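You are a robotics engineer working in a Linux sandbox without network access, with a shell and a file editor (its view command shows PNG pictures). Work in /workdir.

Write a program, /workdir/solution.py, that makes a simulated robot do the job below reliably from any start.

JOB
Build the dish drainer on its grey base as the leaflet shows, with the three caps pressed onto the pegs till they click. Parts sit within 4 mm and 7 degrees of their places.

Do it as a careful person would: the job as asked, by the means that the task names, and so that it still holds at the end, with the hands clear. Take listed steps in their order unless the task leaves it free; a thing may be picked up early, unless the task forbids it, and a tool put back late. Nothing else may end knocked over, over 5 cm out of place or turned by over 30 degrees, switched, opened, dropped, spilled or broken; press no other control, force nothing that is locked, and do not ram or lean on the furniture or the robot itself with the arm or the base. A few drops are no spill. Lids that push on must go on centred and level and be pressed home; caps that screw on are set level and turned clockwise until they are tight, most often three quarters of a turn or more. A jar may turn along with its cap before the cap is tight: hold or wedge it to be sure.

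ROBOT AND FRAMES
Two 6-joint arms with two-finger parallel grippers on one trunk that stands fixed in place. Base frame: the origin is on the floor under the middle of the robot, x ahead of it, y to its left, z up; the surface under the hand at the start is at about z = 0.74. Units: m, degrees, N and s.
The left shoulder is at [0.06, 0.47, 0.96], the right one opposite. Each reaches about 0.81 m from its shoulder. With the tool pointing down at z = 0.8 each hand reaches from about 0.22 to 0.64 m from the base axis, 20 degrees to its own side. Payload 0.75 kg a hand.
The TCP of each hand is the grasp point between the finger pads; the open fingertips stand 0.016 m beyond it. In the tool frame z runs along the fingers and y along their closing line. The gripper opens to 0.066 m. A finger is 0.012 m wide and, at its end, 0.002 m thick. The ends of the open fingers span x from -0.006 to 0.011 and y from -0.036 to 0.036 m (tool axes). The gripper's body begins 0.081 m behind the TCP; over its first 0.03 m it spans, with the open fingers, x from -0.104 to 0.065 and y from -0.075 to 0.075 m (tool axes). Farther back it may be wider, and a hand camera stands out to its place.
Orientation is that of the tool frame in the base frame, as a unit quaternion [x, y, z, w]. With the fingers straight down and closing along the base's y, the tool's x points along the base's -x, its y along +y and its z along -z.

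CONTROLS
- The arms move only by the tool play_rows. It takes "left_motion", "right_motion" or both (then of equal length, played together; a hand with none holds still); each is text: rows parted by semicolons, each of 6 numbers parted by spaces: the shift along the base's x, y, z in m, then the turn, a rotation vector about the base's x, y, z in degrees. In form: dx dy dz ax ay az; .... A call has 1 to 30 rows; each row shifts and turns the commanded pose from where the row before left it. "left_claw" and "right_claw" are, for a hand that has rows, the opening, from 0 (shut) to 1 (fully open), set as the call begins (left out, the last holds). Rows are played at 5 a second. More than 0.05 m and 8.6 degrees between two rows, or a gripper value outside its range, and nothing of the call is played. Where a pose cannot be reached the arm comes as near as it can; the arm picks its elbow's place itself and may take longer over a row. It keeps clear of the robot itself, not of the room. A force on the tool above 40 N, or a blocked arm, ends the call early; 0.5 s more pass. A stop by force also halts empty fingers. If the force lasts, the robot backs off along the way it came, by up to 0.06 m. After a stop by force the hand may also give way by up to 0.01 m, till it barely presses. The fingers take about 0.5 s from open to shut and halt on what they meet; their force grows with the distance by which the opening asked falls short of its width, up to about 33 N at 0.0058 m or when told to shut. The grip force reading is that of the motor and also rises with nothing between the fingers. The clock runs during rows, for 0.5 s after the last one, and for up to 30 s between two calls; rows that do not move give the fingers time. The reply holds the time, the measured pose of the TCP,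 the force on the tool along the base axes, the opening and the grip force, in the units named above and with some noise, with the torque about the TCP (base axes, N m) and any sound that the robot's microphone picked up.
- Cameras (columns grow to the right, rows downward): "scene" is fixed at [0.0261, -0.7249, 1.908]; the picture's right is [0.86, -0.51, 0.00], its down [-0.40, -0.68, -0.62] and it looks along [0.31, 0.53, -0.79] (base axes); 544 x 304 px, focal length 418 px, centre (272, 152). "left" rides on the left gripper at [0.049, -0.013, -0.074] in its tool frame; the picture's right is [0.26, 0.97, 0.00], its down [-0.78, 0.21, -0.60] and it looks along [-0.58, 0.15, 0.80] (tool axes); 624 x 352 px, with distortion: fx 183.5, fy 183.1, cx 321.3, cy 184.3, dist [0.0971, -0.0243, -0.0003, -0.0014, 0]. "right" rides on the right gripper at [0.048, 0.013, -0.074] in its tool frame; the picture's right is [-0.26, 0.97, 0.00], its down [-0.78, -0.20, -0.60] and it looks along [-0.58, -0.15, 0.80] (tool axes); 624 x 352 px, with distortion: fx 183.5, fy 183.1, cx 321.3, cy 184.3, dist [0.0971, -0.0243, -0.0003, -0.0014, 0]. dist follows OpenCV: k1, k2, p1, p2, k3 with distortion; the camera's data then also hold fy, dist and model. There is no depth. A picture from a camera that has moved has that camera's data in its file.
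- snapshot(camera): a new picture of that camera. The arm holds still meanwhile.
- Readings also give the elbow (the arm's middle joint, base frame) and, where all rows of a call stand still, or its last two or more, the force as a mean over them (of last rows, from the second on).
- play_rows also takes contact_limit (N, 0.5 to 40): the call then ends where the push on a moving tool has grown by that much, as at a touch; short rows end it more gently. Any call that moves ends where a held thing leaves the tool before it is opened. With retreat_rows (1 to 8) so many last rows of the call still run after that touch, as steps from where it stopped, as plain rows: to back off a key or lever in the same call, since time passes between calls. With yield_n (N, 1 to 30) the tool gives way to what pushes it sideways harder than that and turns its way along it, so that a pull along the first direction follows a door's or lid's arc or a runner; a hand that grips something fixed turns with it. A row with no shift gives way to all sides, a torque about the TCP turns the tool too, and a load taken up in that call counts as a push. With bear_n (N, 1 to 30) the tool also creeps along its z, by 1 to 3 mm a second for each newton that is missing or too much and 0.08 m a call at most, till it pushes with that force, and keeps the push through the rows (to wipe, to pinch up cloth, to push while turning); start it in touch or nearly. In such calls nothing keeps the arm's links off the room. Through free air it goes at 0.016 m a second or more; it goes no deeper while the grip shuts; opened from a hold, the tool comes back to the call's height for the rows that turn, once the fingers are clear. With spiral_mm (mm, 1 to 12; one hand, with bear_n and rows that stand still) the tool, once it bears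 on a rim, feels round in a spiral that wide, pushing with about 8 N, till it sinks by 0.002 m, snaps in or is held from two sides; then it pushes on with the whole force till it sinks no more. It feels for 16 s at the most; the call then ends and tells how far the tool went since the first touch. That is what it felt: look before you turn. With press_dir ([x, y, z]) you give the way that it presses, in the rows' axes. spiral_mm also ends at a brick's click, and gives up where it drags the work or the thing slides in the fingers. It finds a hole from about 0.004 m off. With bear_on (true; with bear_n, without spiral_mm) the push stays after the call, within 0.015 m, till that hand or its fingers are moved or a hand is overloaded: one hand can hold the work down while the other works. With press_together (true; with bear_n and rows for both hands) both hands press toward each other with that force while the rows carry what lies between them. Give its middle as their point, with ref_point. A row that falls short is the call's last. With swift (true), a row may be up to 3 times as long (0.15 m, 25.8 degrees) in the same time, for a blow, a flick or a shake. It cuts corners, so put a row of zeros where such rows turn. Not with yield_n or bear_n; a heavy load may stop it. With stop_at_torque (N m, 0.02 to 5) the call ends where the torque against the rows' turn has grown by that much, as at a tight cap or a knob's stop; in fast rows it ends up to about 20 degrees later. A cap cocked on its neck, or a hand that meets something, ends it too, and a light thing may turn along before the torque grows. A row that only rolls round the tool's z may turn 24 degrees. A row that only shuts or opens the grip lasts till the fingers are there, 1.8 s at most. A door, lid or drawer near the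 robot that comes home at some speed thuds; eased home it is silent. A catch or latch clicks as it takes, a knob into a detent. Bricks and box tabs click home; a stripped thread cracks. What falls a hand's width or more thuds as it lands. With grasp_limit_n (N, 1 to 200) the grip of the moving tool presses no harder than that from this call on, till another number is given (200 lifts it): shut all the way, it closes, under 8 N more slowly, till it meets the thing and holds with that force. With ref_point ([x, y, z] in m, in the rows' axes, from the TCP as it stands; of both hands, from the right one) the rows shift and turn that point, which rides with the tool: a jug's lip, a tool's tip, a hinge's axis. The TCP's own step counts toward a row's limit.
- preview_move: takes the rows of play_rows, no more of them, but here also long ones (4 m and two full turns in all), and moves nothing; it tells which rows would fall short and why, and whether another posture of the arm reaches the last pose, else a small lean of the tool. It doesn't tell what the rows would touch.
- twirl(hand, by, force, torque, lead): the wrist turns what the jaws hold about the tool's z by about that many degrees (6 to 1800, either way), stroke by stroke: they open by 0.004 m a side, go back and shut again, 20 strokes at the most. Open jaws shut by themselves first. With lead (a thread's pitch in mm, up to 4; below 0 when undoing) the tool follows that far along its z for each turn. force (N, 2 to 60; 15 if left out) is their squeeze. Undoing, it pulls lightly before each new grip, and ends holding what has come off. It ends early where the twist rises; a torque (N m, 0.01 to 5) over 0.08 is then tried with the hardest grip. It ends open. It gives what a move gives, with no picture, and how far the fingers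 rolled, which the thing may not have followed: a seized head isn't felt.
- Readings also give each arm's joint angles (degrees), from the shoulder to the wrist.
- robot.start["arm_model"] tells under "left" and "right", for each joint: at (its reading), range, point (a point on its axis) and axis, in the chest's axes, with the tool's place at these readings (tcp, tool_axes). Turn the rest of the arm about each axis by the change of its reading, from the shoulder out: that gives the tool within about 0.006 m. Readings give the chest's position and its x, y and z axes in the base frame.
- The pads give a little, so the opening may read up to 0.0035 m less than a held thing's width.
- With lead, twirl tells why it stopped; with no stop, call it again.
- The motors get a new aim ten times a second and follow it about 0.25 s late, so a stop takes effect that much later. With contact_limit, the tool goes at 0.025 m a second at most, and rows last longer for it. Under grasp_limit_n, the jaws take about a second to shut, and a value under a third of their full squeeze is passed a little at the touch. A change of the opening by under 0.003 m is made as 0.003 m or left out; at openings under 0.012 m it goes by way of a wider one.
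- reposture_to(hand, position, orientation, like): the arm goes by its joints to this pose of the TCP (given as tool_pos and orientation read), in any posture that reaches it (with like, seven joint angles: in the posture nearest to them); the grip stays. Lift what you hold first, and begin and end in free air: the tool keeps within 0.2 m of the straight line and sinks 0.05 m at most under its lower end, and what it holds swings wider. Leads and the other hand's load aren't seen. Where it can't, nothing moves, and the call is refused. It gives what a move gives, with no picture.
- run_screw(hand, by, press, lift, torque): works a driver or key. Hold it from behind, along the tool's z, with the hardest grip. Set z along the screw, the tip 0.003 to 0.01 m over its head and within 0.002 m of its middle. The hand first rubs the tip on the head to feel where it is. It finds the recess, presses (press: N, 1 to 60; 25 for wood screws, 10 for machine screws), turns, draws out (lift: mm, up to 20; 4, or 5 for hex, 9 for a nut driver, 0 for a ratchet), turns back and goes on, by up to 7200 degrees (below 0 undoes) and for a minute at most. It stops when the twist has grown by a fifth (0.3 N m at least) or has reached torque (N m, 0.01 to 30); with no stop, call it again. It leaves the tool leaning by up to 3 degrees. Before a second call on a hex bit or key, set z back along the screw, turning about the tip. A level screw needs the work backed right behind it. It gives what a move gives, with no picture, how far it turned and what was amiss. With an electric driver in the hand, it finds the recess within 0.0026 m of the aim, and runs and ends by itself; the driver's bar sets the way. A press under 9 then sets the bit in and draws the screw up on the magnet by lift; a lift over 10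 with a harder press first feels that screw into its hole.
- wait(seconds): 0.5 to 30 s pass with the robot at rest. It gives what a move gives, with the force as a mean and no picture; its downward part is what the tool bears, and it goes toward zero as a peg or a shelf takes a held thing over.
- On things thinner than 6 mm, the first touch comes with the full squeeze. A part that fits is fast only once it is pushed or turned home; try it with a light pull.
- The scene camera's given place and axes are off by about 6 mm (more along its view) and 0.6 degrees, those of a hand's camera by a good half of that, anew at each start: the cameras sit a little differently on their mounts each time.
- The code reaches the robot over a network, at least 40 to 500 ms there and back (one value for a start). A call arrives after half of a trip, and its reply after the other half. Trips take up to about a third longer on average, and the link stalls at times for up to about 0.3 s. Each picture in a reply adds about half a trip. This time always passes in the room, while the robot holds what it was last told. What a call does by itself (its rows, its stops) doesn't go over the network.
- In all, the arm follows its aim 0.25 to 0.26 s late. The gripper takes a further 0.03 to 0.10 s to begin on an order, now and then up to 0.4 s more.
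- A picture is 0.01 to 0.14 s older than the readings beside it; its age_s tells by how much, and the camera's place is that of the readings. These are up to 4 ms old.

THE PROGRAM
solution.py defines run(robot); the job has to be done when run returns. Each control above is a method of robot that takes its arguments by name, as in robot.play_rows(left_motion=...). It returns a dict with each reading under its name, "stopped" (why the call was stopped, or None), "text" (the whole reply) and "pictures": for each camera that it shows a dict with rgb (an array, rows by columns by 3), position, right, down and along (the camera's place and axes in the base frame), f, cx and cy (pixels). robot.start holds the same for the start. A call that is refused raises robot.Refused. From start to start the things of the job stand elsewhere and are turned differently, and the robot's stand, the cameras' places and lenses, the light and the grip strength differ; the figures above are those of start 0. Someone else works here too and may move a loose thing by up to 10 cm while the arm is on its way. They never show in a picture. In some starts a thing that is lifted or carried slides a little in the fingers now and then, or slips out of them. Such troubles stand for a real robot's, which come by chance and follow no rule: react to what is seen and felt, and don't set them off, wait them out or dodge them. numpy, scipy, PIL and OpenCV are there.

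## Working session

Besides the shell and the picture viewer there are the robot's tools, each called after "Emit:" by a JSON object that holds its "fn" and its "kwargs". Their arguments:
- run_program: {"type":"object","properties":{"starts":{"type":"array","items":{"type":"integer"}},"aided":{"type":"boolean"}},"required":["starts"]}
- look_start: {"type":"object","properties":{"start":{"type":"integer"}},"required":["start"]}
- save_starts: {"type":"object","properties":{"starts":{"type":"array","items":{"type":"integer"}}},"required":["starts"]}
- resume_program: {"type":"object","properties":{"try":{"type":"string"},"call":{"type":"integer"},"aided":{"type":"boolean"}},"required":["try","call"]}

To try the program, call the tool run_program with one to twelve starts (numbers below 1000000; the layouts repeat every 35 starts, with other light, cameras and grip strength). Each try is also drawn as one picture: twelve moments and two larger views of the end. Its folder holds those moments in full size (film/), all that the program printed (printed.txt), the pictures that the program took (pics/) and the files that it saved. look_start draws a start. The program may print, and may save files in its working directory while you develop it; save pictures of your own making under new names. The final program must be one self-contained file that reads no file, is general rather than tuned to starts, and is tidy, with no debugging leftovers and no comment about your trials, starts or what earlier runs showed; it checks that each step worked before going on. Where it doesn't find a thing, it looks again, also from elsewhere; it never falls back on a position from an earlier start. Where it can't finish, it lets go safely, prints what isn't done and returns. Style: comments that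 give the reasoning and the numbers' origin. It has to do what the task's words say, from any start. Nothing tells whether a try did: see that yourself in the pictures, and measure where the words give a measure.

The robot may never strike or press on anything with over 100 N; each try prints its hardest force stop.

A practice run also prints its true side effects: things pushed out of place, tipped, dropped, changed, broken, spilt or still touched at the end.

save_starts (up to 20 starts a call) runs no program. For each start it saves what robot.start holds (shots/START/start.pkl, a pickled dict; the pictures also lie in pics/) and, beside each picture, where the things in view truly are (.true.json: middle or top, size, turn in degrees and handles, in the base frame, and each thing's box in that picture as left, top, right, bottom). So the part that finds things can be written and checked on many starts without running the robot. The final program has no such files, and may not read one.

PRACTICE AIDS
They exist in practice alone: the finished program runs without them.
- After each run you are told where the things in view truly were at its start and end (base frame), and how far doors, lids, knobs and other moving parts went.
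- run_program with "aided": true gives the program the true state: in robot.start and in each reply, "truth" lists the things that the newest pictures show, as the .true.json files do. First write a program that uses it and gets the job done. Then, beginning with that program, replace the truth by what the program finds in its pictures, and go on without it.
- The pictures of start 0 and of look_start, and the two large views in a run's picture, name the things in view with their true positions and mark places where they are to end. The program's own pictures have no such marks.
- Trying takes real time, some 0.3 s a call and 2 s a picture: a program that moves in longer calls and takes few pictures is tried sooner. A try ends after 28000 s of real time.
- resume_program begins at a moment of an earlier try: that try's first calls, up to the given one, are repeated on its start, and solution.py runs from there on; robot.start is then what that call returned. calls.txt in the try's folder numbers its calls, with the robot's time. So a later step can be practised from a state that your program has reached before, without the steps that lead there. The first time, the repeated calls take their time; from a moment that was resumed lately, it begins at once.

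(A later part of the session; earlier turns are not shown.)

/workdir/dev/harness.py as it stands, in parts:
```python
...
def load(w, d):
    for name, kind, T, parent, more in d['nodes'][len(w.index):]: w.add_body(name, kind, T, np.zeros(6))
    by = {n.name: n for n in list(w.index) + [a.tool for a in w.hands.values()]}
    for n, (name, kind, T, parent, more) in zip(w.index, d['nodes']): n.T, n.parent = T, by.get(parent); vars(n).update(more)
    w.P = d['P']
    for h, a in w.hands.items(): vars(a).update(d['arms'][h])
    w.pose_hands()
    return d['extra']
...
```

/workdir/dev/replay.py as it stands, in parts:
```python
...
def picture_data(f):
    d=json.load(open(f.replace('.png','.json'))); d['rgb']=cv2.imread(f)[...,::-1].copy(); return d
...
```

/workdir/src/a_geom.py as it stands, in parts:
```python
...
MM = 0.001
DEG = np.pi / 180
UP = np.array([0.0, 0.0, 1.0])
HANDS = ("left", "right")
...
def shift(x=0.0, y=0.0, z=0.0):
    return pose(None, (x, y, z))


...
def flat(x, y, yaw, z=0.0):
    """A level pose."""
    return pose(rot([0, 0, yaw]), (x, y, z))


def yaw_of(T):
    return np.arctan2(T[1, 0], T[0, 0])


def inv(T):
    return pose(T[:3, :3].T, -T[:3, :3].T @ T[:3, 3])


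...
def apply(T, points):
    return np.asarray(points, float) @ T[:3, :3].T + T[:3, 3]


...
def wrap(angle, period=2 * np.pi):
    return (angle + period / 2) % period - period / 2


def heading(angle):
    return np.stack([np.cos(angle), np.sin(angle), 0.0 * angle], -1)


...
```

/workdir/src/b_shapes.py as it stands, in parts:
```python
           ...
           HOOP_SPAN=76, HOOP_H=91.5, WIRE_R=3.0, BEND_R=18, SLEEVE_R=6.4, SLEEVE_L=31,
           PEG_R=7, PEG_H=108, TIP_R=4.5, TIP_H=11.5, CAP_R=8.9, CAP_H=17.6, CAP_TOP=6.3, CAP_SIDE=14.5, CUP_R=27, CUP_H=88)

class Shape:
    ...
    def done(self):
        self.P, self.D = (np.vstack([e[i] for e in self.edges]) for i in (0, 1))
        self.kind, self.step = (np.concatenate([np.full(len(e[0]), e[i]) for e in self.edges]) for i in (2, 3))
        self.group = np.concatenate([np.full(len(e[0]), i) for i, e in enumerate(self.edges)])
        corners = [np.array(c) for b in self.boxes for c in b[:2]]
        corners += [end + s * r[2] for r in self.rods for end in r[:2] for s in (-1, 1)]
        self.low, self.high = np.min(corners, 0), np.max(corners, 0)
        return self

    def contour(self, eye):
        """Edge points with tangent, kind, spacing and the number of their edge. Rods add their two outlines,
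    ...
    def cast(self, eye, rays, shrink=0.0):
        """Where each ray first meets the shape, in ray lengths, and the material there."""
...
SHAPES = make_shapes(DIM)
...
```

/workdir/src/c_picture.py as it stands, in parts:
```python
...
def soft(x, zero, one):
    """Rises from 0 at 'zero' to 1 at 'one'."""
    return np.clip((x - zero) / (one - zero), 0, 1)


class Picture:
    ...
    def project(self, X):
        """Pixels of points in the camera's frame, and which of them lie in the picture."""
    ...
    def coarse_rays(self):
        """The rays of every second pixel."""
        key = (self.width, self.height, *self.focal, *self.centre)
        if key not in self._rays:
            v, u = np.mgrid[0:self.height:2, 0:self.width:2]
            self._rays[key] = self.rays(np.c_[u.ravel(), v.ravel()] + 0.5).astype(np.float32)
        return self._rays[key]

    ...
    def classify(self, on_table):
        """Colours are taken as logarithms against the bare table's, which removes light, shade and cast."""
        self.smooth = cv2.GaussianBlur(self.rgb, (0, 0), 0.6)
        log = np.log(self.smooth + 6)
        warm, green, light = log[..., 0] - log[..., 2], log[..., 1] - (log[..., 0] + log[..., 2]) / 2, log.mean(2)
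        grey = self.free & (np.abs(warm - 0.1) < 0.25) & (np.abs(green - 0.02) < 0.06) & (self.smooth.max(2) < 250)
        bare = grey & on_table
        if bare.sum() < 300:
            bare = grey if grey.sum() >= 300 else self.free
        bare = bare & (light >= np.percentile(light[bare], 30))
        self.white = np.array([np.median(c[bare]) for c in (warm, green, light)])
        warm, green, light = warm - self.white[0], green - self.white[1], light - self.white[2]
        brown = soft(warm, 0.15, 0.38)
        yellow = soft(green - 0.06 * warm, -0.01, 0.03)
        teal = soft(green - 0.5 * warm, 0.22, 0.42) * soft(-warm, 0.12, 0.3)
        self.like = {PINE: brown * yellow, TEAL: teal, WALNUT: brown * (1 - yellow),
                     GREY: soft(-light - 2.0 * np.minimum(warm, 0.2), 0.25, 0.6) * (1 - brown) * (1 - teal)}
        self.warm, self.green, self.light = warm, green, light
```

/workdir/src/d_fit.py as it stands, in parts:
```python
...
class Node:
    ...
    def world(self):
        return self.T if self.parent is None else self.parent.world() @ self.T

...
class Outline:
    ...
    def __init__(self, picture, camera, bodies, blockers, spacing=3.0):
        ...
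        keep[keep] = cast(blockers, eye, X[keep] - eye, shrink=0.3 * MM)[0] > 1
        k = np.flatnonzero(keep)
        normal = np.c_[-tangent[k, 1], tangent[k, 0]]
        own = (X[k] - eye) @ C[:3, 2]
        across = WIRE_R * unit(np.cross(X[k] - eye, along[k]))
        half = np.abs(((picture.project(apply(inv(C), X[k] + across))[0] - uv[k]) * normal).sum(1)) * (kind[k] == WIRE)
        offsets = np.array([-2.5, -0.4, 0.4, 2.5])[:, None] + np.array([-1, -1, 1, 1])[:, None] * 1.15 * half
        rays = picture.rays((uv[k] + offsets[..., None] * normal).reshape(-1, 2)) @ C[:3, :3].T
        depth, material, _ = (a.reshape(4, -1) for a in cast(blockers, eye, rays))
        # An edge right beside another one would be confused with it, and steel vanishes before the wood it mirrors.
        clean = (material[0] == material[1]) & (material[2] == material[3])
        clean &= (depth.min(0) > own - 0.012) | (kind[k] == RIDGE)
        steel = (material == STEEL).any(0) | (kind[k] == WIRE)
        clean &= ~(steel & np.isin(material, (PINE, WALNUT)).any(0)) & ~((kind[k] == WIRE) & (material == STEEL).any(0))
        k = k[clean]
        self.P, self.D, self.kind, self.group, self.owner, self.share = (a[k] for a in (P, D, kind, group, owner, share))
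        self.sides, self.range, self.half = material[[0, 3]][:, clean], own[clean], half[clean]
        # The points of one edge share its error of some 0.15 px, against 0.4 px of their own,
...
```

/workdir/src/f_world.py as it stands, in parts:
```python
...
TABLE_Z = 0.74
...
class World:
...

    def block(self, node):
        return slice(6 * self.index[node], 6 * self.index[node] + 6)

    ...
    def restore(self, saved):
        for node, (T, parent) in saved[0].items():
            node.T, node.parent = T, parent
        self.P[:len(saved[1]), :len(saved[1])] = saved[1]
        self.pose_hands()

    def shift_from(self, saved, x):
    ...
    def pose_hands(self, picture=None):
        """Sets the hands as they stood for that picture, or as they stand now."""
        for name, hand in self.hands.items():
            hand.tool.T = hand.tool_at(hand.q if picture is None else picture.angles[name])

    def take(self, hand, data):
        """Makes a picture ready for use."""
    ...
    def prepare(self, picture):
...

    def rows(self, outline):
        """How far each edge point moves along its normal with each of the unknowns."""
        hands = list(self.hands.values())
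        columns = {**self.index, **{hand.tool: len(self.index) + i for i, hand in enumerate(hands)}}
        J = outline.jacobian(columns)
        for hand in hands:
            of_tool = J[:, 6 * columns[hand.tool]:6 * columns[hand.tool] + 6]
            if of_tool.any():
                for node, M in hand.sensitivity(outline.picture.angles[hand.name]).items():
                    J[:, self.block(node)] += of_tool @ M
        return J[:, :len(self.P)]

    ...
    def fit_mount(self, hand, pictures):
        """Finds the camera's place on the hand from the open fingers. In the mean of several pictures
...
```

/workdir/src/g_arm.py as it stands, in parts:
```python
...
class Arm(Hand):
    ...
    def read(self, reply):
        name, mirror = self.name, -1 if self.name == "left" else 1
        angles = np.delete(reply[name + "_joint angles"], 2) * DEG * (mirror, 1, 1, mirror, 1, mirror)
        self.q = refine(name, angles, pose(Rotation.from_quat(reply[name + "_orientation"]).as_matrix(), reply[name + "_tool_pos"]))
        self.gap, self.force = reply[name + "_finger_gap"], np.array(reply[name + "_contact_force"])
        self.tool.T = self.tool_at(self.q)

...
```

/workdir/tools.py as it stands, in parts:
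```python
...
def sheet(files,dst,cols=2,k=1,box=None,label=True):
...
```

Emit:
{"fn": "run_program", "kwargs": {"starts": [23,3,8,34,33,32,6,27], "aided": true}}

```text
start 23: the program ran to its end; ended at 44 s after 29 calls; force stops 0; side effects: none; picture: runs/029_start23/film.png
truly, at the start (base frame, m): drainer base middle [0.623, 0.098, 0.75], turned -90.0 degrees; notched bearer middle [0.57, 0.505, 0.753], turned -90.0 degrees; notched bearer middle [0.599, 0.553, 0.753], turned 92.0 degrees; hoop rail middle [0.621, 0.33, 0.754], turned 1.0 degrees; hoop rail middle [0.439, 0.142, 0.754], turned -92.0 degrees; peg rail middle [0.576, 0.435, 0.761], turned 10.0 degrees; plate hoop middle [0.642, -0.114, 0.794], turned -90.0 degrees; plate hoop middle [0.642, -0.158, 0.794], turned -90.0 degrees; plate hoop middle [0.642, -0.202, 0.794], turned -90.0 degrees; plate hoop middle [0.642, -0.246, 0.794], turned -90.0 degrees; plate hoop middle [0.642, -0.29, 0.794], turned -90.0 degrees; glass peg middle [0.549, -0.136, 0.8], turned -90.0 degrees; glass peg middle [0.549, -0.202, 0.8], turned -90.0 degrees; glass peg middle [0.549, -0.268, 0.8], turned -90.0 degrees; cutlery cup middle [0.427, -0.205, 0.785], turned 96.0 degrees; peg cap middle [0.47, -0.094, 0.749], turned -17.0 degrees
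truly, at the end (base frame, m): drainer base middle [0.623, 0.098, 0.75], turned -90.0 degrees; notched bearer middle [0.57, 0.505, 0.753], turned -90.0 degrees; notched bearer middle [0.599, 0.553, 0.753], turned 92.0 degrees; hoop rail middle [0.621, 0.33, 0.754], turned 1.0 degrees; hoop rail middle [0.439, 0.142, 0.754], turned -92.0 degrees; peg rail middle [0.576, 0.435, 0.761], turned 10.0 degrees; plate hoop middle [0.642, -0.114, 0.794], turned -90.0 degrees; plate hoop middle [0.642, -0.158, 0.794], turned -90.0 degrees; plate hoop middle [0.642, -0.202, 0.794], turned -90.0 degrees; plate hoop middle [0.642, -0.246, 0.794], turned -90.0 degrees; plate hoop middle [0.642, -0.29, 0.794], turned -90.0 degrees; glass peg middle [0.549, -0.136, 0.8], turned -90.0 degrees; glass peg middle [0.549, -0.202, 0.8], turned -90.0 degrees; glass peg middle [0.549, -0.268, 0.8], turned -90.0 degrees; cutlery cup middle [0.427, -0.205, 0.785], turned 96.0 degrees; peg cap middle [0.47, -0.094, 0.749], turned -17.0 degrees

start 3: the program ran to its end; ended at 40 s after 29 calls; force stops 0; side effects: none; picture: runs/029_start3/film.png
truly, at the start (base frame, m): drainer base middle [0.364, -0.019, 0.75], turned -93.0 degrees; notched bearer middle [0.438, 0.351, 0.753], turned -95.0 degrees; notched bearer middle [0.533, 0.445, 0.753], turned 59.0 degrees; hoop rail middle [0.43, 0.192, 0.754], turned -5.0 degrees; hoop rail middle [0.425, 0.245, 0.754], turned 0.0 degrees; peg rail middle [0.393, 0.299, 0.761], turned 1.0 degrees; plate hoop middle [0.552, -0.245, 0.794], turned -90.0 degrees; plate hoop middle [0.552, -0.289, 0.794], turned -90.0 degrees; plate hoop middle [0.552, -0.333, 0.794], turned -90.0 degrees; plate hoop middle [0.552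, -0.377, 0.794], turned -90.0 degrees; plate hoop middle [0.552, -0.421, 0.794], turned -90.0 degrees; glass peg middle [0.459, -0.268, 0.8], turned -90.0 degrees; glass peg middle [0.459, -0.334, 0.8], turned -90.0 degrees; glass peg middle [0.459, -0.4, 0.8], turned -90.0 degrees; cutlery cup middle [0.485, -0.543, 0.785], turned 71.0 degrees; peg cap middle [0.383, -0.276, 0.749], turned 4.0 degrees
truly, at the end (base frame, m): drainer base middle [0.364, -0.019, 0.75], turned -93.0 degrees; notched bearer middle [0.438, 0.351, 0.753], turned -95.0 degrees; notched bearer middle [0.533, 0.445, 0.753], turned 59.0 degrees; hoop rail middle [0.43, 0.192, 0.754], turned -5.0 degrees; hoop rail middle [0.425, 0.245, 0.754], turned 0.0 degrees; peg rail middle [0.393, 0.299, 0.761], turned 1.0 degrees; plate hoop middle [0.552, -0.245, 0.794], turned -90.0 degrees; plate hoop middle [0.552, -0.289, 0.794], turned -90.0 degrees; plate hoop middle [0.552, -0.333, 0.794], turned -90.0 degrees; plate hoop middle [0.552, -0.377, 0.794], turned -90.0 degrees; plate hoop middle [0.552, -0.421, 0.794], turned -90.0 degrees; glass peg middle [0.459, -0.268, 0.8], turned -90.0 degrees; glass peg middle [0.459, -0.334, 0.8], turned -90.0 degrees; glass peg middle [0.459, -0.4, 0.8], turned -90.0 degrees; cutlery cup middle [0.485, -0.543, 0.785], turned 71.0 degrees; peg cap middle [0.383, -0.276, 0.749], turned 4.0 degrees

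start 8: the program ran to its end; ended at 42 s after 29 calls; force stops 0; side effects: none; picture: runs/029_start8/film.png
truly, at the start (base frame, m): drainer base middle [0.45, 0.106, 0.75], turned 176.0 degrees; notched bearer middle [0.392, 0.455, 0.753], turned 99.0 degrees; notched bearer middle [0.523, 0.589, 0.753], turned -73.0 degrees; hoop rail middle [0.469, 0.292, 0.754], turned 0.0 degrees; hoop rail middle [0.41, 0.338, 0.754], turned -2.0 degrees; peg rail middle [0.415, 0.389, 0.761], turned 1.0 degrees; plate hoop middle [0.51, -0.147, 0.794], turned -90.0 degrees; plate hoop middle [0.51, -0.191, 0.794], turned -90.0 degrees; plate hoop middle [0.51, -0.235, 0.794], turned -90.0 degrees; plate hoop middle [0.51, -0.279, 0.794], turned -90.0 degrees; plate hoop middle [0.51, -0.323, 0.794], turned -90.0 degrees; glass peg middle [0.417, -0.169, 0.8], turned -90.0 degrees; glass peg middle [0.417, -0.235, 0.8], turned -90.0 degrees; glass peg middle [0.417, -0.301, 0.8], turned -90.0 degrees; cutlery cup middle [0.294, -0.136, 0.785], turned -22.0 degrees; peg cap middle [0.337, -0.361, 0.749], turned -44.0 degrees
truly, at the end (base frame, m): drainer base middle [0.45, 0.106, 0.75], turned 176.0 degrees; notched bearer middle [0.392, 0.455, 0.753], turned 99.0 degrees; notched bearer middle [0.523, 0.589, 0.753], turned -73.0 degrees; hoop rail middle [0.469, 0.292, 0.754], turned 0.0 degrees; hoop rail middle [0.41, 0.338, 0.754], turned -2.0 degrees; peg rail middle [0.415, 0.389, 0.761], turned 1.0 degrees; plate hoop middle [0.51, -0.147, 0.794], turned -90.0 degrees; plate hoop middle [0.51, -0.191, 0.794], turned -90.0 degrees; plate hoop middle [0.51, -0.235, 0.794], turned -90.0 degrees; plate hoop middle [0.51, -0.279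, 0.794], turned -90.0 degrees; plate hoop middle [0.51, -0.323, 0.794], turned -90.0 degrees; glass peg middle [0.417, -0.169, 0.8], turned -90.0 degrees; glass peg middle [0.417, -0.235, 0.8], turned -90.0 degrees; glass peg middle [0.417, -0.301, 0.8], turned -90.0 degrees; cutlery cup middle [0.294, -0.136, 0.785], turned -22.0 degrees; peg cap middle [0.337, -0.361, 0.749], turned -44.0 degrees

start 34: the program ran to its end; ended at 47 s after 29 calls; force stops 0; side effects: none; picture: runs/029_start34/film.png
truly, at the start (base frame, m): drainer base middle [0.436, 0.053, 0.75], turned 84.0 degrees; notched bearer middle [0.37, 0.405, 0.753], turned -90.0 degrees; notched bearer middle [0.358, 0.515, 0.753], turned -124.0 degrees; hoop rail middle [0.218, 0.097, 0.754], turned 88.0 degrees; hoop rail middle [0.399, 0.278, 0.754], turned 8.0 degrees; peg rail middle [0.411, 0.36, 0.761], turned -180.0 degrees; plate hoop middle [0.517, -0.235, 0.794], turned -96.0 degrees; plate hoop middle [0.513, -0.279, 0.794], turned -96.0 degrees; plate hoop middle [0.508, -0.323, 0.794], turned -96.0 degrees; plate hoop middle [0.503, -0.367, 0.794], turned -96.0 degrees; plate hoop middle [0.499, -0.41, 0.794], turned -96.0 degrees; glass peg middle [0.422, -0.248, 0.8], turned -96.0 degrees; glass peg middle [0.416, -0.313, 0.8], turned -96.0 degrees; glass peg middle [0.409, -0.379, 0.8], turned -96.0 degrees; cutlery cup middle [0.26, -0.187, 0.785], turned 103.0 degrees; peg cap middle [0.346, -0.166, 0.749], turned 175.0 degrees
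truly, at the end (base frame, m): drainer base middle [0.436, 0.053, 0.75], turned 84.0 degrees; notched bearer middle [0.37, 0.405, 0.753], turned -90.0 degrees; notched bearer middle [0.358, 0.515, 0.753], turned -124.0 degrees; hoop rail middle [0.218, 0.097, 0.754], turned 88.0 degrees; hoop rail middle [0.399, 0.278, 0.754], turned 8.0 degrees; peg rail middle [0.411, 0.36, 0.761], turned -180.0 degrees; plate hoop middle [0.517, -0.235, 0.794], turned -96.0 degrees; plate hoop middle [0.513, -0.279, 0.794], turned -96.0 degrees; plate hoop middle [0.508, -0.323, 0.794], turned -96.0 degrees; plate hoop middle [0.503, -0.367, 0.794], turned -96.0 degrees; plate hoop middle [0.499, -0.41, 0.794], turned -96.0 degrees; glass peg middle [0.422, -0.248, 0.8], turned -96.0 degrees; glass peg middle [0.416, -0.313, 0.8], turned -96.0 degrees; glass peg middle [0.409, -0.379, 0.8], turned -96.0 degrees; cutlery cup middle [0.26, -0.187, 0.785], turned 103.0 degrees; peg cap middle [0.346, -0.166, 0.749], turned 175.0 degrees

start 33: the program ran to its end; ended at 43 s after 29 calls; force stops 0; side effects: none; picture: runs/029_start33/film.png
truly, at the start (base frame, m): drainer base middle [0.597, 0.039, 0.75], turned -92.0 degrees; notched bearer middle [0.616, 0.404, 0.753], turned -84.0 degrees; notched bearer middle [0.473, 0.527, 0.753], turned -49.0 degrees; hoop rail middle [0.582, 0.241, 0.754], turned 1.0 degrees; hoop rail middle [0.656, 0.291, 0.754], turned -1.0 degrees; peg rail middle [0.603, 0.335, 0.761], turned -1.0 degrees; plate hoop middle [0.605, -0.182, 0.794], turned -85.0 degrees; plate hoop middle [0.608, -0.226, 0.794], turned -85.0 degrees; plate hoop middle [0.612, -0.27, 0.794], turned -85.0 degrees; plate hoop middle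 [0.616, -0.314, 0.794], turned -85.0 degrees; plate hoop middle [0.62, -0.358, 0.794], turned -85.0 degrees; glass peg middle [0.514, -0.212, 0.8], turned -85.0 degrees; glass peg middle [0.519, -0.278, 0.8], turned -85.0 degrees; glass peg middle [0.525, -0.343, 0.8], turned -85.0 degrees; cutlery cup middle [0.741, -0.362, 0.785], turned 19.0 degrees; peg cap middle [0.45, -0.241, 0.749], turned 134.0 degrees
truly, at the end (base frame, m): drainer base middle [0.597, 0.039, 0.75], turned -92.0 degrees; notched bearer middle [0.616, 0.404, 0.753], turned -84.0 degrees; notched bearer middle [0.473, 0.527, 0.753], turned -49.0 degrees; hoop rail middle [0.582, 0.241, 0.754], turned 1.0 degrees; hoop rail middle [0.656, 0.291, 0.754], turned -1.0 degrees; peg rail middle [0.603, 0.335, 0.761], turned -1.0 degrees; plate hoop middle [0.605, -0.182, 0.794], turned -85.0 degrees; plate hoop middle [0.608, -0.226, 0.794], turned -85.0 degrees; plate hoop middle [0.612, -0.27, 0.794], turned -85.0 degrees; plate hoop middle [0.616, -0.314, 0.794], turned -85.0 degrees; plate hoop middle [0.62, -0.358, 0.794], turned -85.0 degrees; glass peg middle [0.514, -0.212, 0.8], turned -85.0 degrees; glass peg middle [0.519, -0.278, 0.8], turned -85.0 degrees; glass peg middle [0.525, -0.343, 0.8], turned -85.0 degrees; cutlery cup middle [0.741, -0.362, 0.785], turned 19.0 degrees; peg cap middle [0.45, -0.241, 0.749], turned 134.0 degrees

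start 32: the program ran to its end; ended at 50 s after 29 calls; force stops 0; side effects: none; picture: runs/029_start32/film.png
truly, at the start (base frame, m): drainer base middle [0.372, 0.12, 0.75], turned -4.0 degrees; notched bearer middle [0.304, 0.472, 0.753], turned -91.0 degrees; notched bearer middle [0.501, 0.551, 0.753], turned -65.0 degrees; hoop rail middle [0.389, 0.287, 0.754], turned 1.0 degrees; hoop rail middle [0.389, 0.343, 0.754], turned 1.0 degrees; peg rail middle [0.385, 0.402, 0.761], turned 1.0 degrees; plate hoop middle [0.375, -0.076, 0.794], turned -68.0 degrees; plate hoop middle [0.391, -0.117, 0.794], turned -68.0 degrees; plate hoop middle [0.407, -0.158, 0.794], turned -68.0 degrees; plate hoop middle [0.423, -0.199, 0.794], turned -68.0 degrees; plate hoop middle [0.44, -0.24, 0.794], turned -68.0 degrees; glass peg middle [0.296, -0.131, 0.8], turned -68.0 degrees; glass peg middle [0.321, -0.193, 0.8], turned -68.0 degrees; glass peg middle [0.345, -0.254, 0.8], turned -68.0 degrees; cutlery cup middle [0.562, -0.376, 0.785], turned -96.0 degrees; peg cap middle [0.22, -0.099, 0.749], turned -88.0 degrees
truly, at the end (base frame, m): drainer base middle [0.372, 0.12, 0.75], turned -4.0 degrees; notched bearer middle [0.304, 0.472, 0.753], turned -91.0 degrees; notched bearer middle [0.501, 0.551, 0.753], turned -65.0 degrees; hoop rail middle [0.389, 0.287, 0.754], turned 1.0 degrees; hoop rail middle [0.389, 0.343, 0.754], turned 1.0 degrees; peg rail middle [0.385, 0.402, 0.761], turned 1.0 degrees; plate hoop middle [0.375, -0.076, 0.794], turned -68.0 degrees; plate hoop middle [0.391, -0.117, 0.794], turned -68.0 degrees; plate hoop middle [0.407, -0.158, 0.794], turned -68.0 degrees; plate hoop middle [0.423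, -0.199, 0.794], turned -68.0 degrees; plate hoop middle [0.44, -0.24, 0.794], turned -68.0 degrees; glass peg middle [0.296, -0.131, 0.8], turned -68.0 degrees; glass peg middle [0.321, -0.193, 0.8], turned -68.0 degrees; glass peg middle [0.345, -0.254, 0.8], turned -68.0 degrees; cutlery cup middle [0.562, -0.376, 0.785], turned -96.0 degrees; peg cap middle [0.418, -0.4, 0.749], turned 82.0 degrees

start 6: the program ran to its end; ended at 47 s after 29 calls; force stops 0; side effects: none; picture: runs/029_start6/film.png
truly, at the start (base frame, m): drainer base middle [0.524, 0.045, 0.75], turned -88.0 degrees; notched bearer middle [0.502, 0.455, 0.753], turned -98.0 degrees; notched bearer middle [0.547, 0.507, 0.753], turned -91.0 degrees; hoop rail middle [0.511, 0.267, 0.754], turned -9.0 degrees; hoop rail middle [0.547, 0.38, 0.754], turned -177.0 degrees; peg rail middle [0.567, 0.583, 0.761], turned 166.0 degrees; plate hoop middle [0.598, -0.19, 0.794], turned -71.0 degrees; plate hoop middle [0.612, -0.231, 0.794], turned -71.0 degrees; plate hoop middle [0.625, -0.273, 0.794], turned -71.0 degrees; plate hoop middle [0.639, -0.315, 0.794], turned -71.0 degrees; plate hoop middle [0.653, -0.357, 0.794], turned -71.0 degrees; glass peg middle [0.516, -0.24, 0.8], turned -71.0 degrees; glass peg middle [0.537, -0.303, 0.8], turned -71.0 degrees; glass peg middle [0.558, -0.365, 0.8], turned -71.0 degrees; cutlery cup middle [0.421, -0.437, 0.785], turned 118.0 degrees; peg cap middle [0.361, -0.036, 0.749], turned -22.0 degrees
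truly, at the end (base frame, m): drainer base middle [0.524, 0.045, 0.75], turned -88.0 degrees; notched bearer middle [0.502, 0.455, 0.753], turned -98.0 degrees; notched bearer middle [0.547, 0.507, 0.753], turned -91.0 degrees; hoop rail middle [0.511, 0.267, 0.754], turned -9.0 degrees; hoop rail middle [0.547, 0.38, 0.754], turned -177.0 degrees; peg rail middle [0.567, 0.583, 0.761], turned 166.0 degrees; plate hoop middle [0.598, -0.19, 0.794], turned -71.0 degrees; plate hoop middle [0.612, -0.231, 0.794], turned -71.0 degrees; plate hoop middle [0.625, -0.273, 0.794], turned -71.0 degrees; plate hoop middle [0.639, -0.315, 0.794], turned -71.0 degrees; plate hoop middle [0.653, -0.357, 0.794], turned -71.0 degrees; glass peg middle [0.516, -0.24, 0.8], turned -71.0 degrees; glass peg middle [0.537, -0.303, 0.8], turned -71.0 degrees; glass peg middle [0.558, -0.365, 0.8], turned -71.0 degrees; cutlery cup middle [0.421, -0.437, 0.785], turned 118.0 degrees; peg cap middle [0.361, -0.036, 0.749], turned -22.0 degrees

start 27: the program ran to its end; ended at 43 s after 29 calls; force stops 0; side effects: none; picture: runs/029_start27/film.png
truly, at the start (base frame, m): drainer base middle [0.444, 0.142, 0.75], turned -88.0 degrees; notched bearer middle [0.37, 0.647, 0.753], turned 75.0 degrees; notched bearer middle [0.429, 0.583, 0.753], turned -91.0 degrees; hoop rail middle [0.425, 0.34, 0.754], turned 0.0 degrees; hoop rail middle [0.425, 0.416, 0.754], turned 0.0 degrees; peg rail middle [0.495, 0.499, 0.761], turned -175.0 degrees; plate hoop middle [0.477, -0.093, 0.794], turned -94.0 degrees; plate hoop middle [0.474, -0.136, 0.794], turned -94.0 degrees; plate hoop middle [0.471, -0.18, 0.794], turned -94.0 degrees; plate hoop middle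 [0.469, -0.224, 0.794], turned -94.0 degrees; plate hoop middle [0.466, -0.268, 0.794], turned -94.0 degrees; glass peg middle [0.383, -0.109, 0.8], turned -94.0 degrees; glass peg middle [0.379, -0.175, 0.8], turned -94.0 degrees; glass peg middle [0.375, -0.241, 0.8], turned -94.0 degrees; cutlery cup middle [0.351, -0.372, 0.785], turned 88.0 degrees; peg cap middle [0.266, 0.042, 0.749], turned -87.0 degrees
truly, at the end (base frame, m): drainer base middle [0.444, 0.142, 0.75], turned -88.0 degrees; notched bearer middle [0.37, 0.647, 0.753], turned 75.0 degrees; notched bearer middle [0.429, 0.583, 0.753], turned -91.0 degrees; hoop rail middle [0.425, 0.34, 0.754], turned 0.0 degrees; hoop rail middle [0.425, 0.416, 0.754], turned 0.0 degrees; peg rail middle [0.495, 0.499, 0.761], turned -175.0 degrees; plate hoop middle [0.477, -0.093, 0.794], turned -94.0 degrees; plate hoop middle [0.474, -0.136, 0.794], turned -94.0 degrees; plate hoop middle [0.471, -0.18, 0.794], turned -94.0 degrees; plate hoop middle [0.469, -0.224, 0.794], turned -94.0 degrees; plate hoop middle [0.466, -0.268, 0.794], turned -94.0 degrees; glass peg middle [0.383, -0.109, 0.8], turned -94.0 degrees; glass peg middle [0.379, -0.175, 0.8], turned -94.0 degrees; glass peg middle [0.375, -0.241, 0.8], turned -94.0 degrees; cutlery cup middle [0.351, -0.372, 0.785], turned 88.0 degrees; peg cap middle [0.266, 0.042, 0.749], turned -87.0 degrees
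```

```bash
cd /workdir; python3 -c "
from tools import *
import glob
f=[x for x in sorted(glob.glob('runs/029_start23/pics/*.png')) if '/000_' not in x and 'scene' not in x]; print(len(f))
sheet(f,'tmp/s.png',3,1,(0,0,624,260))
"
```

```text
12
```

View /workdir/tmp/s.png

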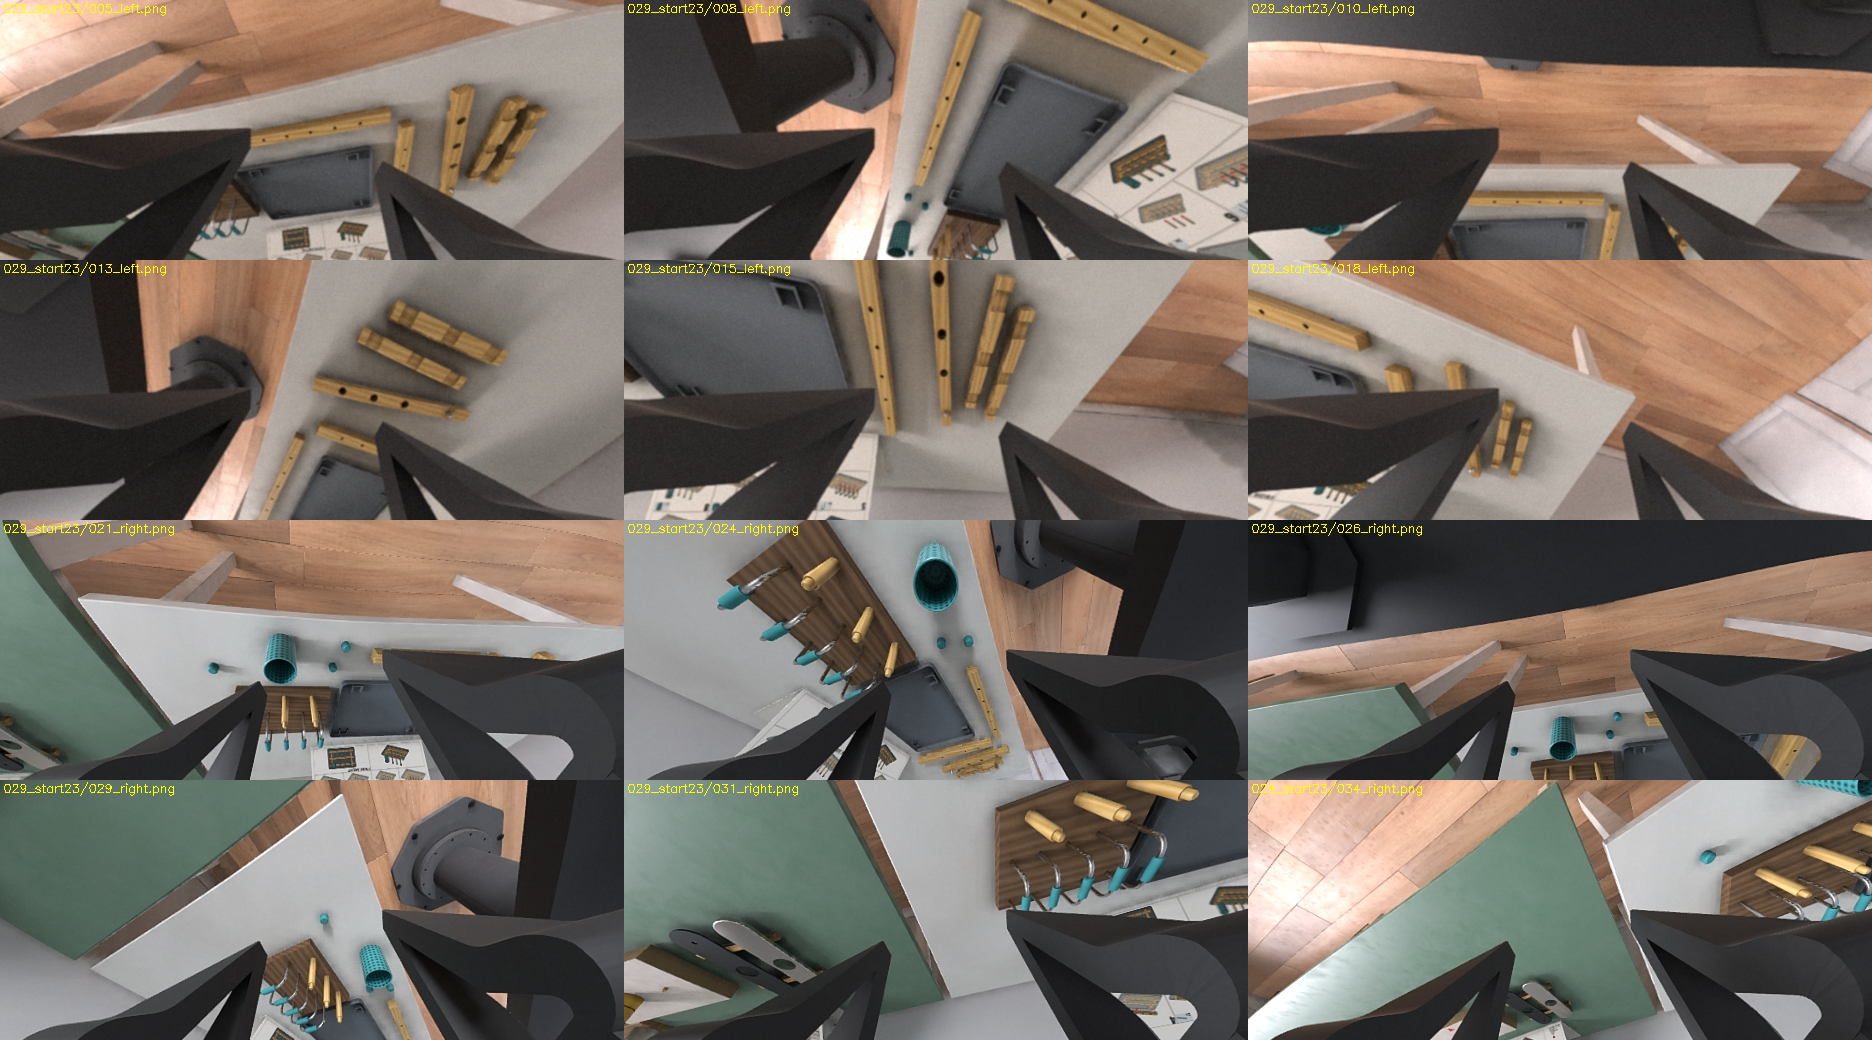

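```bash
cd /workdir; python3 - <<'EOF'
s=open('src/b_shapes.py').read()
s=s.replace("PEG_R=7, PEG_H=108, TIP_R=4.5, TIP_H=11.5,","PEG_R=7, PEG_H=109.5, TIP_R=4.5, TIP_H=12,")
s=s.replace('''        self.low, self.high = np.min(corners, 0), np.max(corners, 0)
        return self
''','''        self.low, self.high = np.min(corners, 0), np.max(corners, 0)
        self.material = (self.boxes + self.rods)[0][-1]
        return self
''')
open('src/b_shapes.py','w').write(s)

s=open('src/d_fit.py').read()
s=s.replace('''        depth, material, _ = (a.reshape(4, -1) for a in cast(blockers, eye, rays))
''','''        depth, material, which = (a.reshape(4, -1) for a in cast(blockers, eye, rays))
        depth[np.array([not b.shape.boxes for b in blockers])[which] & (which == np.array([blockers.index(b) for b in self.bodies])[owner[k]])] = np.inf
''')
open('src/d_fit.py','w').write(s)

s=open('src/f_world.py').read()
s=s.replace('''    def rows(self, outline):''','''    def render(self, picture, bodies=None, shrink=0.0):
        """Depth, material and body for every second pixel."""
        self.pose_hands(picture)
        C = picture.hand.camera.world()
        return cast(self.bodies if bodies is None else bodies, C[:3, 3], picture.coarse_rays() @ C[:3, :3].T, shrink)

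    def support(self, picture, bodies=None):
        """For each body, how many pixels it should fill and which share of them has its colour."""
        bodies = self.bodies if bodies is None else bodies
        _, material, which = self.render(picture, bodies, shrink=1.5 * MM)
        pixels, coloured = np.zeros((2, len(bodies)))
        for kind, like in picture.like.items():
            m = (material == kind) & picture.free[::2, ::2].ravel()
            pixels += 4 * np.bincount(which[m], minlength=len(bodies))
            coloured += 4 * np.bincount(which[m], like[::2, ::2].ravel()[m] > 0.3, len(bodies))
        self.pose_hands()
        return {body: (n, k / max(n, 1)) for body, n, k in zip(bodies, pixels, coloured)}

    def rows(self, outline):''')
s=s.replace('''    def block(self, node):''','''    def drop_last(self):
        del self.index[self.bodies.pop()]
        self.P = self.P[:-6, :-6]

    def block(self, node):''')
s=s.replace('''        for node, (T, parent) in saved[0].items():
            node.T, node.parent = T, parent
        self.P[:len(saved[1]), :len(saved[1])] = saved[1]
''','''        for node, (T, parent) in saved[0].items():
            node.T, node.parent = T, parent
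        self.bodies = [body for body in self.bodies if body in saved[0]]
        self.index, self.P = {node: self.index[node] for node in saved[0]}, saved[1].copy()
''').replace('''    def drop_last(self):
        del self.index[self.bodies.pop()]
        self.P = self.P[:-6, :-6]

''','')
open('src/f_world.py','w').write(s)
s=open('src/c_picture.py').read()
s=s.replace('''        self.warm, self.green, self.light = warm, green, light
''','''        self.bare = soft(-np.abs(warm), -0.22, -0.12) * soft(-np.abs(green), -0.09, -0.05) * soft(light, -1.0, -0.7)
        self.light = light
''')
open('src/c_picture.py','w').write(s)
EOF
cat > src/h_find.py <<'EOF'


# ----------------------------------------------------------------------------
# Finding things: the pictures are laid onto a level plane, where a part's
# outline from above is tried at every place and heading.
# ----------------------------------------------------------------------------
CELL = 0.003


class Plane:
    """A grid of cells between two corners."""

    def __init__(self, low, high):
        self.low = np.array(low[:2], float)
        self.size = tuple(np.ceil((np.array(high[:2]) - self.low) / CELL).astype(int))
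        self.xy = self.low + CELL * np.stack(np.indices(self.size), -1)

    def lay(self, world, pictures, z, image, hidden=None):
        """The mean of image(picture) at the height z, and whether each cell was seen. Near and steep views count most."""
        points = np.c_[self.xy.reshape(-1, 2), np.full(np.prod(self.size), z)].astype(np.float32)
        total, weights = np.zeros((2, *self.size), np.float32)
        for picture in pictures:
            world.pose_hands(picture)
            C = picture.hand.camera.world()
            X = apply(inv(C), points)
            uv, inside = picture.project(X)
            uv = uv.reshape(*self.size, 2).astype(np.float32)
            seen = inside.reshape(self.size) & (cv2.remap(picture.free.astype(np.uint8), uv, None, cv2.INTER_NEAREST) > 0)
            if hidden is not None:
                seen &= cv2.remap(hidden[picture], uv / 2, None, cv2.INTER_NEAREST) > X[:, 2].reshape(self.size) - 0.01
            weight = seen * (0.3 * (C[2, 3] - z) / (X * X).sum(1)).reshape(self.size) ** 2
            total += weight * cv2.remap(image(picture), uv, None, cv2.INTER_LINEAR)
            weights += weight
        world.pose_hands()
        return total / (weights + 1e-9), np.minimum(weights / 0.02, 1)

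    def at(self, values, points):
        """The values of the cells under these points; 0 outside."""
        cell = np.rint((np.asarray(points)[..., :2] - self.low) / CELL).astype(int)
        inside = ((cell >= 0) & (cell < self.size)).all(-1)
        return values[tuple(np.moveaxis(np.clip(cell, 0, np.subtract(self.size, 1)), -1, 0))] * inside


def outline_from_above(shape, rest):
    """A part lying in the pose 'rest': its own colour's cells round their middle, and that middle."""
    half = int(np.linalg.norm(shape.high - shape.low) / CELL) + 8
    xy = CELL * (np.stack(np.indices((2 * half + 1,) * 2), -1).reshape(-1, 2) - half)
    hits = []
    for z in (50.0, -50.0):     # from so far off the rays are as good as parallel
        depth, material = shape.cast(apply(inv(rest), z * UP), np.c_[xy, np.full(len(xy), -z)] @ rest[:3, :3])
        hits.append(z * (1 - depth[material == shape.material]))
        cells = (material == shape.material).reshape(2 * half + 1, -1)
    middle = np.rint(np.argwhere(cells).mean(0)).astype(int)
    size = int(np.linalg.norm(np.argwhere(cells) - middle, axis=1).max()) + 7
    cells = np.pad(cells, size)[middle[0]:middle[0] + 2 * size + 1, middle[1]:middle[1] + 2 * size + 1]
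    return cells, np.r_[(middle - half) * CELL, (hits[0].mean() + hits[1].mean()) / 2]


def find(world, pictures, kind, plane, rest=shift(0, 0, TABLE_Z), known=None, allowed=1.0, count=4):
    """The best poses of a part that lies like 'rest', with their scores: 1.5 where its colour fills the
    outline and no more, 0.5 in a wide patch of that colour. What known bodies explain counts for nothing."""
    shape = SHAPES[kind]
    cells, middle = outline_from_above(shape, rest)
    outside = ndimage.distance_transform_edt(~cells)
    ring = (outside > 1.5) & (outside < 5.5)
    template = (cells / cells.sum() - 0.5 * ring / ring.sum()).astype(np.float32)
    hidden = {}
    for picture in pictures:
        depth, material, _ = (a.reshape(-1, (picture.width + 1) // 2) for a in world.render(picture, known))
        hidden[picture] = np.where(ndimage.binary_dilation(material == shape.material), 0, np.minimum(depth, 9)).astype(np.float32)
    like, seen = plane.lay(world, pictures, middle[2], lambda p: p.like[shape.material], hidden)
    evidence = ((2 * soft(like, 0.1, 0.6) - 1) * seen).astype(np.float32)
    radius = len(cells) // 2
    turns = 1 if ring.sum() and np.ptp(np.linalg.norm(np.argwhere(ring) - radius, axis=1)) < 5.5 else int(1.2 * radius)
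    best, best_yaw = np.full(plane.size, -9.0), np.zeros(plane.size)
    for yaw in np.arange(turns) * np.pi / turns:
        turned = cv2.warpAffine(template, cv2.getRotationMatrix2D((radius, radius), yaw / DEG, 1), template.shape)
        score = cv2.filter2D(evidence, -1, turned, borderType=cv2.BORDER_CONSTANT)
        best_yaw[score > best], best = yaw, np.maximum(best, score)
    best = np.where(allowed, best, -9)
    peaks = np.argwhere(best == ndimage.maximum_filter(best, 7))
    peaks = peaks[np.argsort(-best[tuple(peaks.T)])[:count]]
    return [(best[i, j], flat(*plane.xy[i, j], best_yaw[i, j]) @ shift(*-middle[:2]) @ rest) for i, j in peaks]
EOF
cat > tmp/sv.py <<'EOF'
import sys; sys.path.insert(0,'/workdir/dev')
from replay import *
import time
LAY=pickle.load(open('dev/lay.pkl','rb'))
def survey_data(run):
    start=pickle.load(open(f'runs/{run}/start.pkl','rb')); log=pickle.load(open(f'runs/{run}/log.pkl','rb'))
    files=sorted(f for f in glob.glob(f'runs/{run}/pics/*.png') if '/000_' not in f and 'scene' not in f)
    class Rb: pass
    r=Rb(); r.start=start
    w=World(); w.hands={h:Arm(w,h,r) for h in HANDS}; P={h:[] for h in HANDS}
    for n,name,kw,rep in log:
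        if name=='play_rows':
            for a in w.hands.values(): a.read(rep)
        elif kw['camera']!='scene': P[kw['camera']].append(w.take(w.hands[kw['camera']],picture_data(files.pop(0))))
    return w,P
def err(T,kind,s):
    best=min((np.linalg.norm(T[:2,3]-t[:2,3]),i,t) for i,(k,t) in enumerate(LAY[s%35]) if k==kind)[2]
    return np.r_[(T[:2,3]-best[:2,3])*1000,wrap(yaw_of(T)-yaw_of(best),2*np.pi if kind in('peg rail','holder') else np.pi)/DEG].round(1)
EOF
cat > tmp/f1.py <<'EOF'
from sv import *
for s in (23,3,8,34,33,32,6,27):
    w,P=survey_data(f'029_start{s}'); out=[]
    for h,a in w.hands.items():
        out.append('%.2f'%w.fit_mount(a,P[h]))
        for p in P[h]: w.pose_hands(p); w.prepare(p)
    pl=Plane((.1,-.4),(.9,.45)); t=time.time()
    for h in HANDS:
        for p in P[h][:2]:
            c=find(w,[p],'tray',pl); out.append('%.2f %s (%.2f)'%(c[0][0],err(c[0][1],'tray',s).round(),c[1][0]))
    print(s,*out,'%.1fs'%(time.time()-t))
EOF
export OMP_NUM_THREADS=1; cd tmp; python3 f1.py
```

```text
23 1.00 1.00 0.95 [  5. -54.   5.] (0.88) 0.87 [  2. -12.   1.] (0.77) 0.82 [ -4. -33.   7.] (0.82) 1.14 [-37. -27.   3.] (0.74) 1.3s
3 0.52 1.00 0.92 [-9. -0.  2.] (0.77) 0.84 [  9. -18.   4.] (0.83) 0.87 [-15.   3.   8.] (0.80) 0.85 [ 9. 18. -0.] (0.84) 1.3s
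8 1.00 1.00 1.02 [-14.  -2.  -2.] (1.00) 0.95 [ 4. -5.  2.] (0.94) 0.71 [-59.  25. -89.] (0.58) 1.05 [31. 52.  2.] (0.95) 1.3s
34 1.00 1.00 0.92 [-12.  18.  -8.] (0.88) 1.05 [-6. 18. -4.] (1.02) 0.77 [  6. -51.  90.] (0.61) 1.01 [24. 15.  5.] (0.98) 1.3s
33 1.00 0.98 1.11 [-71.  32.  -3.] (0.88) 1.10 [-35.  14.  -1.] (1.05) 0.92 [ 16. -19.   9.] (0.88) 0.99 [-26.  35.   5.] (0.92) 1.2s
32 1.00 0.98 0.95 [-11. -22.   4.] (0.95) 0.94 [  1. -13.  -0.] (0.86) 0.82 [-80.  56. -89.] (0.45) 0.98 [46. 53. -0.] (0.98) 1.3s
6 1.00 1.00 0.99 [29. 29.  5.] (0.82) 0.99 [ 5. 17.  3.] (0.95) 0.88 [  2. -31.  -5.] (0.15) 1.05 [-1. 32. -5.] (0.98) 1.2s
27 1.00 1.00 0.99 [10. 28. -5.] (0.91) 1.05 [10.  1. -5.] (1.01) 0.59 [  1. -41.  -1.] (0.51) 1.05 [16. 28.  1.] (0.96) 1.2s
```

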